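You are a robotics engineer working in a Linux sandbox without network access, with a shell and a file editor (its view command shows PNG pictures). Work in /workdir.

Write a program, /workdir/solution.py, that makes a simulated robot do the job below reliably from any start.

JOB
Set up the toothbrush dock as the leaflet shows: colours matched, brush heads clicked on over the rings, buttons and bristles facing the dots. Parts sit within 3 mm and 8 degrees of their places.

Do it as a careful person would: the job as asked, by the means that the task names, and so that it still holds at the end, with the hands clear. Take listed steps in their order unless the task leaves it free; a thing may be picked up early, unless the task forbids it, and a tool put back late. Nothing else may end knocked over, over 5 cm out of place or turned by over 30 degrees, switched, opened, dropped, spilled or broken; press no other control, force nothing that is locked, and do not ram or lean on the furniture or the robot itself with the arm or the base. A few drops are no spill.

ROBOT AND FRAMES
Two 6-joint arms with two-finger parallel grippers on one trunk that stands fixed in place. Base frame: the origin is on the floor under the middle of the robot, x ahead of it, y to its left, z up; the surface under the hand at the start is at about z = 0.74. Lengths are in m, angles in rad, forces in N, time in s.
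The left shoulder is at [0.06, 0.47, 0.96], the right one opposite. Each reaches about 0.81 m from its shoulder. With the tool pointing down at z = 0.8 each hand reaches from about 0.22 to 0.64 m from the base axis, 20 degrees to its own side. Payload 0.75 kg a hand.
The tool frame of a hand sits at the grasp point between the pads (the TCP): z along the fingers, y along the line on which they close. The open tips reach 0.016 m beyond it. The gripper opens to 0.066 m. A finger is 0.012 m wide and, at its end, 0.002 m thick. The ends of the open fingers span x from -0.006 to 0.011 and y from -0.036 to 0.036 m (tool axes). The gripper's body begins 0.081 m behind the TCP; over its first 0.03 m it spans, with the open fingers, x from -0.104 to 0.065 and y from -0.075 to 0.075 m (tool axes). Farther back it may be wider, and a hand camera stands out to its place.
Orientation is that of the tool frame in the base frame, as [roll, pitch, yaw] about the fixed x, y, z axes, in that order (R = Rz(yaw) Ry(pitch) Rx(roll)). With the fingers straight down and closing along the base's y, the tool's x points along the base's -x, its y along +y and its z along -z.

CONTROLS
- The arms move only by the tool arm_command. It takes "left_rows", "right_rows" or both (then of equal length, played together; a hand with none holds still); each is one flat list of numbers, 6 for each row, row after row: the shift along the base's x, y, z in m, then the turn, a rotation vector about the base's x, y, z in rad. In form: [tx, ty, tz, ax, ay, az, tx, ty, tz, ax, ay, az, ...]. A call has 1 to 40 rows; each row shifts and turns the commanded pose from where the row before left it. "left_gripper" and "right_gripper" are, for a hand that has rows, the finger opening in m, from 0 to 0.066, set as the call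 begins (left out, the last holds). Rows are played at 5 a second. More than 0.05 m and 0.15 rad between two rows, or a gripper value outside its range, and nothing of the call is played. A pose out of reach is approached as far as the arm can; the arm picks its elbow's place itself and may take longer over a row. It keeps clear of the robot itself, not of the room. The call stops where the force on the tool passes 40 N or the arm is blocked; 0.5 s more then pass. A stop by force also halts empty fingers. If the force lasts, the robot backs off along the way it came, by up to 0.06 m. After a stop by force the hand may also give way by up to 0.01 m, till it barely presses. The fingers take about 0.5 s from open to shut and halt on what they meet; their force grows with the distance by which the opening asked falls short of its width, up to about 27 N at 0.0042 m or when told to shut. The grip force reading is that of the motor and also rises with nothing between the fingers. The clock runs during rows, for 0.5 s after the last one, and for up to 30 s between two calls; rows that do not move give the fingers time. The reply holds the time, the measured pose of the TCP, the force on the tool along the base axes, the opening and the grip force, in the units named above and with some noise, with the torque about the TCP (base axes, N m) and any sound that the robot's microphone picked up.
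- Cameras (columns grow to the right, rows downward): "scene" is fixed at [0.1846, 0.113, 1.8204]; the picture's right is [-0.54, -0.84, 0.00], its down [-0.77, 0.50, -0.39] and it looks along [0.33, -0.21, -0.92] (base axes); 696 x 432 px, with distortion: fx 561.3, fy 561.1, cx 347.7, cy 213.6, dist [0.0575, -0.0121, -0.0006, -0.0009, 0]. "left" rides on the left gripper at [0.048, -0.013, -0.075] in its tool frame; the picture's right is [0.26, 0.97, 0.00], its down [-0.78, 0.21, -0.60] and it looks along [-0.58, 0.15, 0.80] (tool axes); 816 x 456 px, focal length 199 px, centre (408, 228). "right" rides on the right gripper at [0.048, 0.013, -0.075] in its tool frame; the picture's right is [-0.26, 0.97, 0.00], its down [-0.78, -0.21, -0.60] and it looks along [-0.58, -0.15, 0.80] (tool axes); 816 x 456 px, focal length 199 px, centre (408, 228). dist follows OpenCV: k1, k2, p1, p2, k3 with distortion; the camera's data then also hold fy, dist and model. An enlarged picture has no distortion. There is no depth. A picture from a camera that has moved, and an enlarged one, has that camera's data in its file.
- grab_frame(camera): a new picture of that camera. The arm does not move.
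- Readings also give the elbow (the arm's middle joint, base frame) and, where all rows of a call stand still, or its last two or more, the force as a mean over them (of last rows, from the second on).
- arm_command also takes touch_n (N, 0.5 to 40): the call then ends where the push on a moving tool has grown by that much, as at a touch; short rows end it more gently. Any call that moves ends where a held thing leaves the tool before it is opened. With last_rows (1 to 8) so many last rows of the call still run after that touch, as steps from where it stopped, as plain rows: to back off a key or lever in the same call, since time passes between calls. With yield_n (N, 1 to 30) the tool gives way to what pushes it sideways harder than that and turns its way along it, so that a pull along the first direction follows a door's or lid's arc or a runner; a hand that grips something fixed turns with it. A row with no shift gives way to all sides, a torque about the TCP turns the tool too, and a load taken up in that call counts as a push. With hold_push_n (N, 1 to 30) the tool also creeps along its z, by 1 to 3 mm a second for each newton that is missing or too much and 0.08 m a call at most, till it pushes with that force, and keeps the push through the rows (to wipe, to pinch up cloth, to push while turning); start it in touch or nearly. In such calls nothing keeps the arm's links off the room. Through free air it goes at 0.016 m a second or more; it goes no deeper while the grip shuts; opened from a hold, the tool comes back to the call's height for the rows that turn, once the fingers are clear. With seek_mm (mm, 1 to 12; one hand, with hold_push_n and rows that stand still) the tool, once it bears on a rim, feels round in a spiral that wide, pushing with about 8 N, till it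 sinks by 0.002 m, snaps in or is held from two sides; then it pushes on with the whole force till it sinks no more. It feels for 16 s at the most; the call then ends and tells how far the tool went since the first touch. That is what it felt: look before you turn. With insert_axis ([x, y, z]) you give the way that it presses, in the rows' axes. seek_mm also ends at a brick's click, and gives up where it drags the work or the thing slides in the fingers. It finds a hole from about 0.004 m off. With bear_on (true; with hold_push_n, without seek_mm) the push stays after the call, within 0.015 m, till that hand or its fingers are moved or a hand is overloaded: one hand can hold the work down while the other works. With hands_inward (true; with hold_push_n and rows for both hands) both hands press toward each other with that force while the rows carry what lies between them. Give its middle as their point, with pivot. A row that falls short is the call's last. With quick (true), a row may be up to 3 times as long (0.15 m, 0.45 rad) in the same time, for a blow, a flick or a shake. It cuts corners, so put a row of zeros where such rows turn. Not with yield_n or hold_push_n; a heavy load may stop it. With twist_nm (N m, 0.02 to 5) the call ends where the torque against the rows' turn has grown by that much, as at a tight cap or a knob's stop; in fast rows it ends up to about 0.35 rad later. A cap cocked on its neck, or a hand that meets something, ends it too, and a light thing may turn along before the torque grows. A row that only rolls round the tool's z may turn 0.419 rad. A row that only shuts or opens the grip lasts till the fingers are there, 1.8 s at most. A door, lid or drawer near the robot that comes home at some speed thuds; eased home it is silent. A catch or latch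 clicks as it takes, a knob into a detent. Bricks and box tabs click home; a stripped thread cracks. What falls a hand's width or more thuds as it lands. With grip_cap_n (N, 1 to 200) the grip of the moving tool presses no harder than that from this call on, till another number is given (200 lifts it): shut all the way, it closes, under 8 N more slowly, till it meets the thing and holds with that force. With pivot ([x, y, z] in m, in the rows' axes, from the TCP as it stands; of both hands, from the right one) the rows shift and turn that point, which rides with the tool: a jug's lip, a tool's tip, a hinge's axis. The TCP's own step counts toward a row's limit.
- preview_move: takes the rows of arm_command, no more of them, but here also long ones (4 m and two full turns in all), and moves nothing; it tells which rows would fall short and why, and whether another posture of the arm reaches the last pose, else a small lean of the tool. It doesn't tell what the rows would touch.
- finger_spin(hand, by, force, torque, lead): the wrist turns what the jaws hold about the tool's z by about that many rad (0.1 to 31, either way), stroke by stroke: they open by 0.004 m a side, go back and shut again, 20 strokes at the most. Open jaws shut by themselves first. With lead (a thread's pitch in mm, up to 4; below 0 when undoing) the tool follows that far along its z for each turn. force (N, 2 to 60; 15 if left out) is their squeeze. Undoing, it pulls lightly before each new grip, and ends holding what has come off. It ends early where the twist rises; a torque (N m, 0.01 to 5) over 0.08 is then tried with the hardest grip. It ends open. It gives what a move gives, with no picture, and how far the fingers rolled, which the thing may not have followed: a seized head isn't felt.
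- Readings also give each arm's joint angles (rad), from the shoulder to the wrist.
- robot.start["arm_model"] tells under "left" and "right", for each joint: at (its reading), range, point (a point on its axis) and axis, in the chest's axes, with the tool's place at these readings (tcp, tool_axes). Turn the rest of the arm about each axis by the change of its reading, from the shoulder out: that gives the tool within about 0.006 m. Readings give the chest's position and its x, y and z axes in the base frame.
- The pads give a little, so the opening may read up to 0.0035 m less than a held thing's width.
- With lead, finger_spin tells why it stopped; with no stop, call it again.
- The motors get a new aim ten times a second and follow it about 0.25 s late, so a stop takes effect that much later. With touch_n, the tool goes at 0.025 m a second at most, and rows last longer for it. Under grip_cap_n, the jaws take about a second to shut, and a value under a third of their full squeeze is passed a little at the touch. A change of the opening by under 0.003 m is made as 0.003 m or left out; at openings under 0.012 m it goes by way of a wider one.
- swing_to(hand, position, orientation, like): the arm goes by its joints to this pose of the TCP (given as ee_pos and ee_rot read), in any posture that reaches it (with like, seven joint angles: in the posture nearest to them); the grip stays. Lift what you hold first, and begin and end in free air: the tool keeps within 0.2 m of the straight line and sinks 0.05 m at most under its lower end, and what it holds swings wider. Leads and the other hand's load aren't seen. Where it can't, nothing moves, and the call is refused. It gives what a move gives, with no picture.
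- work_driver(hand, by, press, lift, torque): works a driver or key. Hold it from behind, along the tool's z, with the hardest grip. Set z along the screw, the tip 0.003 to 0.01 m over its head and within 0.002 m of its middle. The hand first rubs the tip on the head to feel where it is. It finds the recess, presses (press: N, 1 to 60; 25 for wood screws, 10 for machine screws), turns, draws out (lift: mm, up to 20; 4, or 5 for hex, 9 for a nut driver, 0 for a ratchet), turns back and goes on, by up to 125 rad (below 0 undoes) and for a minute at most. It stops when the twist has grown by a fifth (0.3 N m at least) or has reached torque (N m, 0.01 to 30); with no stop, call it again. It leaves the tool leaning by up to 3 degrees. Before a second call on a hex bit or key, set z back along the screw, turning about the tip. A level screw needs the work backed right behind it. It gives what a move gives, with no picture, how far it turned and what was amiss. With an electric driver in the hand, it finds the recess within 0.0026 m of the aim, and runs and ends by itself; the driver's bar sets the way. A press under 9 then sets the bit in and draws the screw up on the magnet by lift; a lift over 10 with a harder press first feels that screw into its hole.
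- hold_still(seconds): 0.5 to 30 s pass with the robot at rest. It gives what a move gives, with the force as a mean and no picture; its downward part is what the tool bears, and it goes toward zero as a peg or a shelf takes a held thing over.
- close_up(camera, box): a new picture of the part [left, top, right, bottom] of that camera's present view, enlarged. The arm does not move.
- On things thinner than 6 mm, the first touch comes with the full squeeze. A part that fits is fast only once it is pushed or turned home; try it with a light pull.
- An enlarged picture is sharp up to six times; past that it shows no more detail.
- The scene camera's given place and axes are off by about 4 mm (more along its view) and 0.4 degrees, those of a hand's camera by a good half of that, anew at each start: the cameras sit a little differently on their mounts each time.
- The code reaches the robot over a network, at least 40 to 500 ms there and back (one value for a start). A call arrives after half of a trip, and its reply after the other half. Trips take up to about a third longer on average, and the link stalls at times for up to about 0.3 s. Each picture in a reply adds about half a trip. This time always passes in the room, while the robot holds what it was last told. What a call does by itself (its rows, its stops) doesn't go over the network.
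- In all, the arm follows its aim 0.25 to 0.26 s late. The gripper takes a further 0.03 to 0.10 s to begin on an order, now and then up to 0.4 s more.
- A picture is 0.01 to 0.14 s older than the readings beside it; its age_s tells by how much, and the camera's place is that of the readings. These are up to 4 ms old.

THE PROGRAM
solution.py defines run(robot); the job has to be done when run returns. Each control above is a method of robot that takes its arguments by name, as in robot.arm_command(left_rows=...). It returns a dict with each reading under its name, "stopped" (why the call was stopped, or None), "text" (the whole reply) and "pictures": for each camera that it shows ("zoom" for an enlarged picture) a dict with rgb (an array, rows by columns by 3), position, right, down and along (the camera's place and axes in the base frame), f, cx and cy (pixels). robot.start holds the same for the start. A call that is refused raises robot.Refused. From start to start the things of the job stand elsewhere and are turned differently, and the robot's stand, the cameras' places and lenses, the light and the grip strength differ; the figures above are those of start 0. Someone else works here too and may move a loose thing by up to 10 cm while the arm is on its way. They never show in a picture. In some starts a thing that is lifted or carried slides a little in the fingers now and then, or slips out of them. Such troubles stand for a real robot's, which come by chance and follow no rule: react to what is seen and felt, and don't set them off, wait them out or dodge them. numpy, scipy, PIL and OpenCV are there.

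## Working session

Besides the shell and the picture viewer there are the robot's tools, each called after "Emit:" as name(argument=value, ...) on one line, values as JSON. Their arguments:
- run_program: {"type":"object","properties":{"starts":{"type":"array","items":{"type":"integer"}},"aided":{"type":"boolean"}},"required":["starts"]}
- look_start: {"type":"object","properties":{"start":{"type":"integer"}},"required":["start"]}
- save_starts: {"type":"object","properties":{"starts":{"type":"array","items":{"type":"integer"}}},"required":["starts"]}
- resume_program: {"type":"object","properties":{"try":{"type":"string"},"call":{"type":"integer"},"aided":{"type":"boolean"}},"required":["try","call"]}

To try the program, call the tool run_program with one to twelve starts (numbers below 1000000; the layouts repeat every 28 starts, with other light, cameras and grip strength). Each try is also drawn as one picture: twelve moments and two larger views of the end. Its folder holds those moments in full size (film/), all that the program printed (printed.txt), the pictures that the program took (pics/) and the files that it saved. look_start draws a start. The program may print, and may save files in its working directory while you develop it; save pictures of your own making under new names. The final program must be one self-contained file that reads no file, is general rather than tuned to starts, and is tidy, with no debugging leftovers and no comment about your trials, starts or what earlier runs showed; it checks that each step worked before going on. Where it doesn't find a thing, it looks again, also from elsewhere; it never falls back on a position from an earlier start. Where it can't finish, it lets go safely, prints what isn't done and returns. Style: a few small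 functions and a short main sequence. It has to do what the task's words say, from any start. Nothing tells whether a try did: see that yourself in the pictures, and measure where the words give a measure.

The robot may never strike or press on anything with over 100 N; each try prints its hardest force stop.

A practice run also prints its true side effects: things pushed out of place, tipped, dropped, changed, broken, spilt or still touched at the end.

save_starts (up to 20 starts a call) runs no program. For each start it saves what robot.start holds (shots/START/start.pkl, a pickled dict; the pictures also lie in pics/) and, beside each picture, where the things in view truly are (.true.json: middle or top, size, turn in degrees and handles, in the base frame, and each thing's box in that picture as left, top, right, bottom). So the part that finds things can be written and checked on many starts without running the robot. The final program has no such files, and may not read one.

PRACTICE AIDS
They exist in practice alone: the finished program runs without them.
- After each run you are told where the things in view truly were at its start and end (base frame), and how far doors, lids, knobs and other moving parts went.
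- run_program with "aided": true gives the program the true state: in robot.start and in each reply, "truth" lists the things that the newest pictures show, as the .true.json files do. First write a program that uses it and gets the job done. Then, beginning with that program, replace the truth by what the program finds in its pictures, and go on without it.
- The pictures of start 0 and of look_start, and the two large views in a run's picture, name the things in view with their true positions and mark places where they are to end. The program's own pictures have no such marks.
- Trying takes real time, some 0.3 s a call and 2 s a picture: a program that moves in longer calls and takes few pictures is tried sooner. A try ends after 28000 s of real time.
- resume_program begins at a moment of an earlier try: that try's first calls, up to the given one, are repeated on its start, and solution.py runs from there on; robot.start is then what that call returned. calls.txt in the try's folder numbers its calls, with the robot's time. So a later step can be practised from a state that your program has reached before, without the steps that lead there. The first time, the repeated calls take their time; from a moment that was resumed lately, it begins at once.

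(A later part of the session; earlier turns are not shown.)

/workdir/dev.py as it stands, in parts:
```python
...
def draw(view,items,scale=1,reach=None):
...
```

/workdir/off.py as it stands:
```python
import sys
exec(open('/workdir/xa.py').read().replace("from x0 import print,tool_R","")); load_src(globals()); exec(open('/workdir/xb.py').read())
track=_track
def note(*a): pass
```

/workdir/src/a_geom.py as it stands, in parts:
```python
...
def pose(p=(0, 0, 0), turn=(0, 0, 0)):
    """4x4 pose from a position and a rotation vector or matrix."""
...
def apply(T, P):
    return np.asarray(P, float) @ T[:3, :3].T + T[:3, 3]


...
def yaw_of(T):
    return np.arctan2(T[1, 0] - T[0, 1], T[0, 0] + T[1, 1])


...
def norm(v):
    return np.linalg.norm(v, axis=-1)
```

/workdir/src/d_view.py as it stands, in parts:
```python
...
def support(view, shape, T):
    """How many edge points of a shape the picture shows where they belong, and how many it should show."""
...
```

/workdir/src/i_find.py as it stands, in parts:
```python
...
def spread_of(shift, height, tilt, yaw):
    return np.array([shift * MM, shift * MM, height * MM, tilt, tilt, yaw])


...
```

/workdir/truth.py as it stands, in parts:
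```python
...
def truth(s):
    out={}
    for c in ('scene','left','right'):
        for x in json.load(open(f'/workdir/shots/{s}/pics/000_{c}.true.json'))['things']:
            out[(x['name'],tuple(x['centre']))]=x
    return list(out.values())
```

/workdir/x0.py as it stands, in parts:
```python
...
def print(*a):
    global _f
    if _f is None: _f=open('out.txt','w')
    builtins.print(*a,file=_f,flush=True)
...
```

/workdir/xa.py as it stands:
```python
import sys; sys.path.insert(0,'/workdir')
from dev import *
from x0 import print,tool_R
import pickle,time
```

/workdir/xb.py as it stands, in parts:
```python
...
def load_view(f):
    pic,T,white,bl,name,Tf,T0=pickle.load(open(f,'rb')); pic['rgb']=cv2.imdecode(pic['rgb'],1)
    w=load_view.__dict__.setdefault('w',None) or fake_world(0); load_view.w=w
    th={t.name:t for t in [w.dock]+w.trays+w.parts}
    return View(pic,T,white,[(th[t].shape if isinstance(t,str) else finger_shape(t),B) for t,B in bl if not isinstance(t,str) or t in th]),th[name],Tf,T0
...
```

View /workdir/v/a.png

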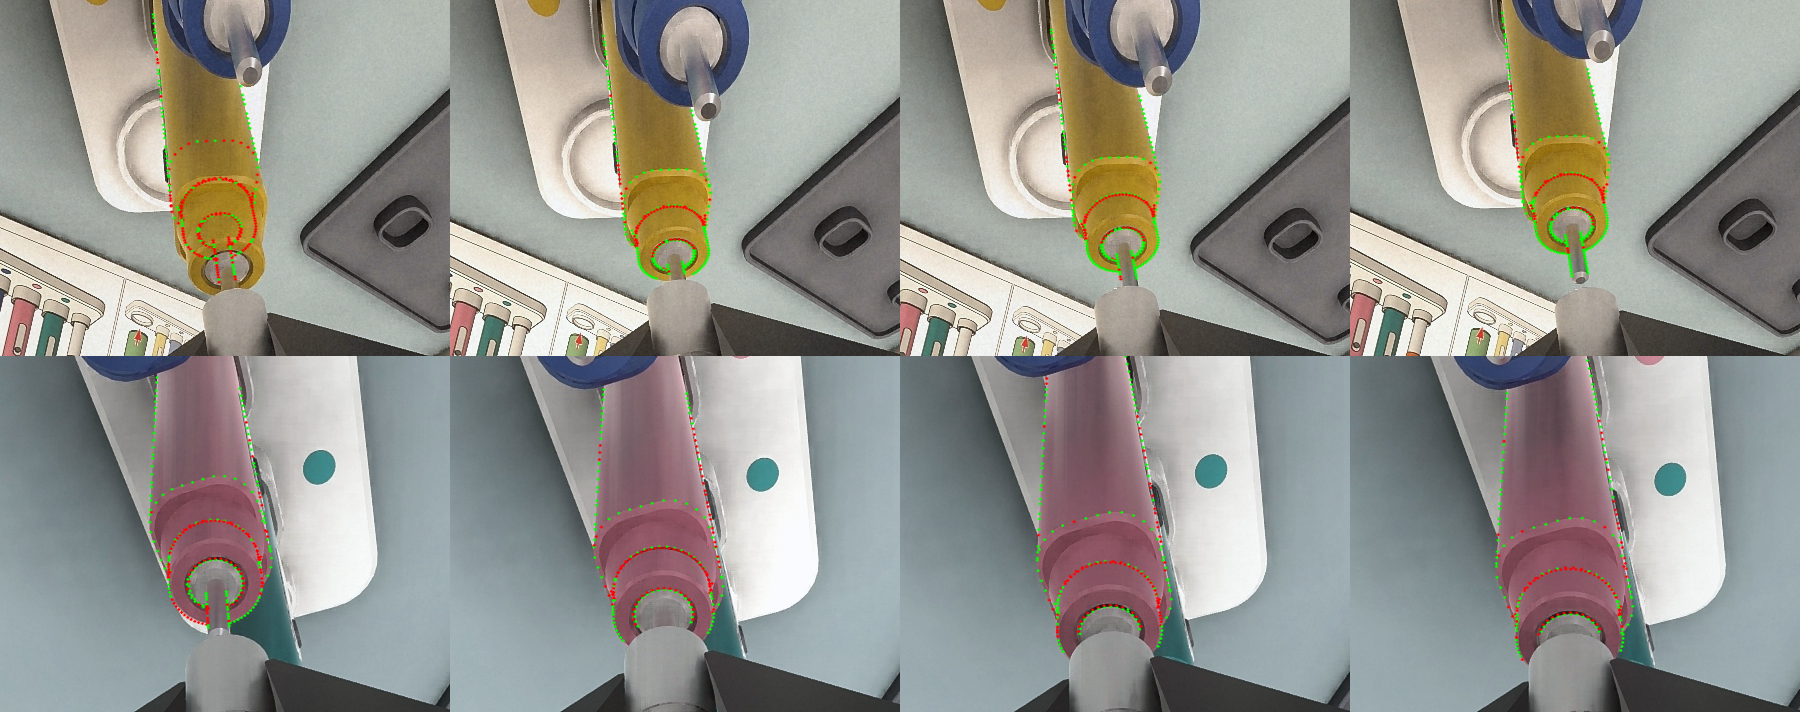

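```bash
cd /workdir && grep -n "== checkpoint" runs/026_start27/out.txt runs/026_start7/out.txt | cut -c1-100; awk '/>> teal brush head/{f=1} f{print; n++} n>75{exit}' runs/026_start27/out.txt | cut -c1-130
```

```text
runs/026_start27/out.txt:28:== checkpoint 43 calib 53
runs/026_start27/out.txt:62:== checkpoint 102 survey 150
runs/026_start27/out.txt:97:== checkpoint 141 teal handle 215
runs/026_start27/out.txt:129:== checkpoint 177 pink handle 273
runs/026_start27/out.txt:174:== checkpoint 227 blue handle 349
runs/026_start27/out.txt:205:== checkpoint 262 yellow handle 408
runs/026_start27/out.txt:239:== checkpoint 301 teal ring 461
runs/026_start27/out.txt:272:== checkpoint 338 pink ring 509
runs/026_start27/out.txt:305:== checkpoint 375 blue ring 562
runs/026_start27/out.txt:338:== checkpoint 412 yellow ring 618
runs/026_start27/out.txt:381:== checkpoint 459 teal brush head 720
runs/026_start7/out.txt:28:== checkpoint 45 calib 51
runs/026_start7/out.txt:62:== checkpoint 104 survey 138
runs/026_start7/out.txt:95:== checkpoint 142 yellow handle 194
runs/026_start7/out.txt:126:== checkpoint 176 blue handle 246
runs/026_start7/out.txt:180:== checkpoint 240 pink handle 388
runs/026_start7/out.txt:211:== checkpoint 275 teal handle 445
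runs/026_start7/out.txt:244:== checkpoint 313 yellow ring 491
runs/026_start7/out.txt:275:== checkpoint 348 blue ring 530
runs/026_start7/out.txt:306:== checkpoint 383 pink ring 577
runs/026_start7/out.txt:338:== checkpoint 419 teal ring 626
>> teal brush head right 2.8 teal brush head [ 1.4  0.4 21.5] lean 30
  t155 c414 head 0.82 [  0.1   3.1   2.1   4.   -2.5 -20.4] z3.9
  t156 c416 head 0.89 [ -0.   -0.2   0.5   6.    0.8 -24.8] z2.7
  t157 c418 head 0.74 [  0.    0.5  -0.4 -16.1  -4.9  -1.9] z2.4
  t158 c420 head 0.72 [  0.2  -0.5   0.7 -16.7  -3.1  24.2] z1.9
pick miss [-1.3 -0.2  3.2]
pick miss [ 1.7 -0.1  2.5]
pick miss [1.5 0.5 0.4]
pick miss [-0.8  1.3 -0.5]
pick miss [-0.8  0.5 -1.3]
width 11.799999999999999 14.0
  t159 c428 head 0.85 [ 0.5 -0.1  0.6 40.5  8.2 12.8] z1.5
  > 2.3 teal brush head
  t160 c430 head 0.68 [-0.   0.2 -0.   9.3  2.2 -9.6] z1.5
  t161 c431 teal handle 0.87 [-0.2 -0.   0.7  0.1  3.2  2.6] z2.5
  h 22.0 [ 1.1 -1.  24.2  4.4 -7.5 -0.2] [1.8, 1.4, 1.8]
  t162 c434 head 0.77 [ -0.    0.1  -0.1   1.9   2.8 -20.2] z1.5
  t163 c435 teal handle 0.86 [ 0.   0.1 -0.7 -2.  -0.2  2.3] z2.3
  h 20.7 [  0.9  -0.7  23.8   8.7  -3.9 -22.2] [0.6, 1.2, -0.4]
  h 17.5 [  0.7   0.1  14.4   5.2  -0.3 -23.4] [1.3, 1.4, 2.2]
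  h 14.3 [ -0.1   0.3  12.9   4.8  -4.4 -23.1] [7.6, 8.3, -0.4]
  h 11.1 [ -0.1   0.4  11.9   7.3  -6.1 -22.8] [8.3, 7.1, 2.0]
  h 7.9 [ -0.    0.4   5.8   9.6  -9.8 -23.2] [4.3, 4.5, 6.0]
  h 4.7 [  0.6   1.3   5.4  12.9 -12.1 -25.1] [3.7, 4.5, 8.1]
  h 1.5 [  0.3   1.    5.   21.  -19.8 -25.5] [6.8, 8.0, 1.8]
  t164 c443 head 0.85 [ -0.1  -0.2   0.    2.1  -2.6 -31.2] z1.5
  t165 c444 teal handle 0.82 [ 0.7 -0.1  0.4  0.2  1.7  1.2] z2.0
attempt 0 head [  0.3   0.3   4.3  22.4 -25.  -57.4]
  F 4 [ -3.    0.7   7.6   4.3 -12.3  -3.4] [-6.2, -6.7, -1.6]
  F 7 [-2.6  0.4  4.7 -1.5  5.2  6.3] [-3.9, -2.5, 0.8]
  F 10 [-1.4  0.7  4.8  1.9  3.1  4.4] [-2.9, -2.4, 4.4]
  F 13 [-0.4  0.3  4.5  0.1 -0.1 -1.5] [-2.1, -1.2, 7.9]
  F 16 [-0.2  0.4  4.3  0.1 -0.1 -1.5] [-0.2, 1.4, 9.0]
  F 19 [-0.2  0.4  4.1  0.1 -0.1 -1.5] [0.5, 1.0, 10.5]
  F 22 [ 0.1  0.5  2.4  1.3 -1.9 -1.8] [-2.2, -0.2, 14.2]
  F 25 [-1.  -0.5  2.3 -4.1  2.6 -1.5] [-4.7, -2.9, 14.2]
  F 28 [-0.8 -0.3  2.3 -3.3  2.1 -1.5] [1.1, 2.1, 17.7]
  !! c454 right ['heard: snap'] None
  F 31 [-1.5 -0.6 -1.5 -9.3  6.2  9.6] [-4.5, -2.6, 16.4]
  t166 c458 teal handle 0.83 [-0.4  0.  -0.8 -0.7 -1.9  5. ] z2.6
  t167 c459 head 0.79 [  1.6   2.1  -0.8  -3.5  -0.3 -82.4] z2.6
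placed head teal brush head 0.79 [  1.6   2.1  -0.8  -3.5  -0.3 -82.4]
== checkpoint 459 teal brush head 720
>> pink brush head right 2.3 pink brush head [-1.1  0.  21.6] lean 15
  t168 c461 head 0.79 [ 4.   2.2 -1.8  1.   3.4  3.9] z4.4
  t169 c463 head 0.83 [ 0.   0.   0.2 -6.3 -0.8 -3.3] z2.9
  t170 c465 head 0.72 [ 0.  -0.4  1.  -1.7 -0.3 13.3] z2.5
  t171 c467 head 0.75 [-0.3 -0.   0.3  9.6 -3.5 12.9] z1.9
pick miss [-0.2 -0.   0.9]
width 12.4 14.0
  t172 c470 head 0.89 [ 0.2  0.2  0.6  0.6  1.2 -3.3] z1.6
  > 1.8 pink brush head
  t173 c472 head 0.85 [-0.  -0.  -0.  -0.   0.8 -5.2] z1.6
  t174 c473 pink handle 0.79 [ 0.9  0.2  0.  -2.9 -1.6 -1.6] z3.4
  h 22.0 [-0.4  1.9 22.8  6.3  2.2  1.2] [6.9, 9.3, 1.2]
  t175 c476 head 0.84 [-0.  -0.   0.  -0.9  1.7 -1.7] z1.6
  t176 c477 pink handle 0.77 [-0.  -0.1 -0.1  0.7 -2.6  1.2] z3.1
  h 20.7 [ 0.  -0.6 18.1 -0.   9.1 -1.8] [7.5, 8.7, 2.0]
  h 17.5 [ 1.2  0.2 16.9  3.9  4.6 -1.6] [-0.5, -1.8, 0.7]
  h 17.5 [ 0.1 -0.5 16.7  3.4  8.2 -1. ] [5.8, 5.7, -0.4]
  h 14.3 [-0.7 -0.4 14.9  3.2  5.3 -1.3] [2.6, 2.2, 7.1]
  h 11.1 [ 0.5  0.9 15.1 10.6 -0.3 -2.5] [4.6, 5.5, 12.1]
  t177 c483 head 0.83 [ 0.   0.   0.   2.1 -1.8 -3. ] z1.6
  t178 c484 pink handle 0.66 [ 0.4  0.7  0.  -7.3  5.5  3.4] z3.0
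attempt 0 head [ 0.1 -1.2 14.8 19.8 -7.7 -7.2]
  h 21.0 [-1.  -0.5 23.1 -3.9  2.5  6.2] [7.7, 7.9, 0.9]
  t179 c488 head 0.83 [-0.  -0.1 -0.   0.7 -1.9 -2.5] z1.6
  t180 c489 pink handle 0.76 [-0.2 -0.6 -0.2  6.9 -2.9 -0.8] z3.1
  h 17.5 [ -1.1   0.8  18.3 -11.5   5.1   6. ] [6.8, 7.6, 0.9]
  h 17.5 [ -1.1   0.1  10.6 -14.3   5.3   7. ] [3.3, 4.7, 5.5]
  h 17.5 [ -0.4   0.9  16.3 -13.    3.8   6.6] [-5.1, -5.8, -3.1]
  h 17.5 [ -0.9   0.8  20.2 -12.9   3.8   6.3] [5.3, 6.2, -1.5]
  h 17.5 [-0.4 -0.  19.7 -9.5  4.3  8.3] [6.2, 7.4, 0.3]
  h 14.3 [ -0.3  -0.3  15.1 -12.3   4.5   8. ] [1.6, 1.4, 2.1]
  h 11.1 [  0.2   0.   12.6 -10.9   3.1   8.2] [0.9, 2.0, 0.8]
  h 7.9 [ 0.7  0.7 10.5 -6.2  0.6  8.1] [1.8, 2.6, 5.1]
```

```bash
cd /workdir && ls runs/026_start27 | grep -v "^t[0-9]" | head -40; cat truth.py; cat dev.py | head -60; cat fake.py
```

```text
calls.txt
ck043.pkl
ck102.pkl
ck141.pkl
ck177.pkl
ck227.pkl
ck262.pkl
ck301.pkl
ck338.pkl
ck375.pkl
ck412.pkl
ck459.pkl
film
film.png
fl.pkl
log.pkl
out.txt
pics
printed.txt
solution.py
import json,pickle
def truth(s):
    out={}
    for c in ('scene','left','right'):
        for x in json.load(open(f'/workdir/shots/{s}/pics/000_{c}.true.json'))['things']:
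            out[(x['name'],tuple(x['centre']))]=x
    return list(out.values())
import sys,glob,pickle,json,os
def load_src(g,names=None):
    for f in sorted(glob.glob('/workdir/src/*.py')):
        if names is None or os.path.basename(f)[0] in names: exec(compile(open(f).read(),f,'exec'),g)
def draw(view,items,scale=1,reach=None):
    import cv2,numpy as np
    im=cv2.resize(np.clip(view.rgb,0,255).astype(np.uint8)[:,:,::-1],None,fx=scale,fy=scale,interpolation=cv2.INTER_CUBIC)
    for sh,T in items:
        k,P,uv,n=view.outline(sh,T)
        if len(P)==0: continue
        m,ok=view.seek_edges(k,uv,n,reach or 2)
        for u,mm,o in zip(uv,m,ok):
            col=(0,255,0) if o and abs(mm)<1 else (0,0,255)
            cv2.circle(im,tuple(((u+.5)*scale*16-8).astype(int)),12,col,-1,cv2.LINE_AA,4)
    return im
def cam_pose(p):
    import numpy as np
    R=np.array([p['right'],p['down'],p['along']]).T
    u,_,vt=np.linalg.svd(R); T=np.eye(4);T[:3,:3]=u@vt;T[:3,3]=p['position'];return T
from truth import truth
class R0: pass
def set_truth(w,things):
    heads=sorted([t for t in things if t['name']=='brush head'],key=lambda t:-t['centre'][1])
    def P(t,h):
        if t['tilt']>45: return pose(t['centre'],about(2,t['yaw']*DEG)@about(1,np.pi/2))@pose((0,0,-h/2))
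        T=upright([*t['centre'][:2],t['foot_top_z'][0]],t['yaw']*DEG); return T
    for t in things:
        n=t['name']
        if n=='toothbrush dock': w.dock.put(P(t,0))
        for p in w.parts:
            if p.name in (n.replace('toothbrush ','').replace('marker ',''),n.split()[-1]) and p.name!='head': p.put(P(t,max(t['size'])))
    K=lambda k:[p for p in w.parts if p.kind==k]
    for p,t in zip(K('head'),heads): p.put(P(t,0)@pose((0,.002,0)))
    H=K('handle'); w.trays[0].put(upright([*np.mean([h.T[:2,3] for h in H],0),TABLE],yaw_of(H[0].T))@pose((0,-.04,0)))
    H=K('head'); w.trays[1].put(upright([*np.mean([h.T[:2,3] for h in H],0),TABLE],yaw_of(H[0].T))@pose((0,-.005,0)))
    w.surveying=False
def fake_world(s):
    r=R0(); r.start=pickle.load(open(f'/workdir/shots/{s}/start.pkl','rb')); w=World(r); set_truth(w,truth(s)); return w
```

```bash
cd /workdir && tail -c 3000 runs/026_start27/printed.txt; cat > t_y.py <<'E'
exec(open('/workdir/off.py').read())
from builtins import print
for t in truth(27):
    if 'head' in t['name'] or 'dock' in t['name']: print(t['name'],t['centre'],t['yaw'])
ims=[]
for t in (155,156,157,158,159,160,162,164,167,168,169,170,171,172,173):
    v,th,T,T0=load_view(f'runs/026_start27/t{t:03d}.pkl')
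    e=apply(inv(T),v.eye)*1e3
    # profile over yaw
    sc=[]
    for d in range(-12,13,3):
        B=fit(v,th.shape,T@pose(turn=UP*d*DEG),spread_of(3,3,.04,1e-4),(5,3,2))
        sc.append(support(v,th.shape,B)[0])
    print(t,'yaw %.1f'%(yaw_of(T)/DEG),'eye az %.0f el %.0f'%(np.arctan2(e[0],-e[1])/DEG,np.arctan2(e[2]-70,norm(e[:2]))/DEG),sc)
    if t in (155,157,159,164,167,173): ims.append(draw(v,[(th.shape,T)]))
cv2.imwrite('v/a.png',np.vstack([np.hstack(ims[:2]),np.hstack(ims[2:4]),np.hstack(ims[4:])]))
E
python3 t_y.py
```

```text
toothbrush dock [0.424, -0.041, 0.761] -137.0
brush head [0.468, -0.299, 0.785] -90.0
brush head [0.468, -0.343, 0.785] -90.0
brush head [0.468, -0.387, 0.785] -90.0
brush head [0.468, -0.431, 0.785] -90.0
brush head tray [0.465, -0.365, 0.749] -90.0
155 yaw -89.5 eye az 101 el 33 [np.int64(177), np.int64(183), np.int64(191), np.int64(207), np.int64(201), np.int64(185), np.int64(173), np.int64(174), np.int64(168)]
156 yaw -90.9 eye az 100 el 17 [np.int64(171), np.int64(172), np.int64(184), np.int64(215), np.int64(211), np.int64(196), np.int64(180), np.int64(176), np.int64(175)]
157 yaw -91.0 eye az 98 el 5 [np.int64(146), np.int64(145), np.int64(167), np.int64(186), np.int64(191), np.int64(170), np.int64(166), np.int64(168), np.int64(161)]
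158 yaw -89.7 eye az 95 el -8 [np.int64(153), np.int64(158), np.int64(161), np.int64(162), np.int64(178), np.int64(159), np.int64(158), np.int64(149), np.int64(160)]
159 yaw -88.9 eye az 92 el -4 [np.int64(147), np.int64(148), np.int64(150), np.int64(137), np.int64(139), np.int64(131), np.int64(113), np.int64(126), np.int64(123)]
160 yaw -137.1 eye az 93 el -4 [np.int64(135), np.int64(153), np.int64(154), np.int64(135), np.int64(115), np.int64(133), np.int64(138), np.int64(134), np.int64(134)]
162 yaw -138.2 eye az 94 el -4 [np.int64(136), np.int64(142), np.int64(156), np.int64(144), np.int64(142), np.int64(126), np.int64(138), np.int64(136), np.int64(136)]
164 yaw -140.1 eye az 96 el -4 [np.int64(137), np.int64(143), np.int64(159), np.int64(158), np.int64(144), np.int64(130), np.int64(140), np.int64(141), np.int64(137)]
167 yaw -141.2 eye az 102 el 19 [np.int64(108), np.int64(147), np.int64(145), np.int64(169), np.int64(171), np.int64(150), np.int64(132), np.int64(124), np.int64(115)]
168 yaw -89.8 eye az 81 el 52 [np.int64(107), np.int64(119), np.int64(131), np.int64(163), np.int64(172), np.int64(170), np.int64(159), np.int64(140), np.int64(124)]
169 yaw -90.0 eye az 81 el 36 [np.int64(117), np.int64(136), np.int64(161), np.int64(182), np.int64(201), np.int64(183), np.int64(174), np.int64(163), np.int64(145)]
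170 yaw -89.2 eye az 80 el 22 [np.int64(154), np.int64(151), np.int64(154), np.int64(174), np.int64(190), np.int64(171), np.int64(159), np.int64(144), np.int64(155)]
171 yaw -88.5 eye az 78 el 11 [np.int64(152), np.int64(138), np.int64(156), np.int64(168), np.int64(177), np.int64(176), np.int64(171), np.int64(170), np.int64(173)]
172 yaw -88.5 eye az 77 el 10 [np.int64(113), np.int64(139), np.int64(160), np.int64(154), np.int64(154), np.int64(147), np.int64(139), np.int64(120), np.int64(110)]
173 yaw -137.5 eye az 78 el 10 [np.int64(124), np.int64(137), np.int64(149), np.int64(145), np.int64(146), np.int64(139), np.int64(134), np.int64(124), np.int64(109)]
```

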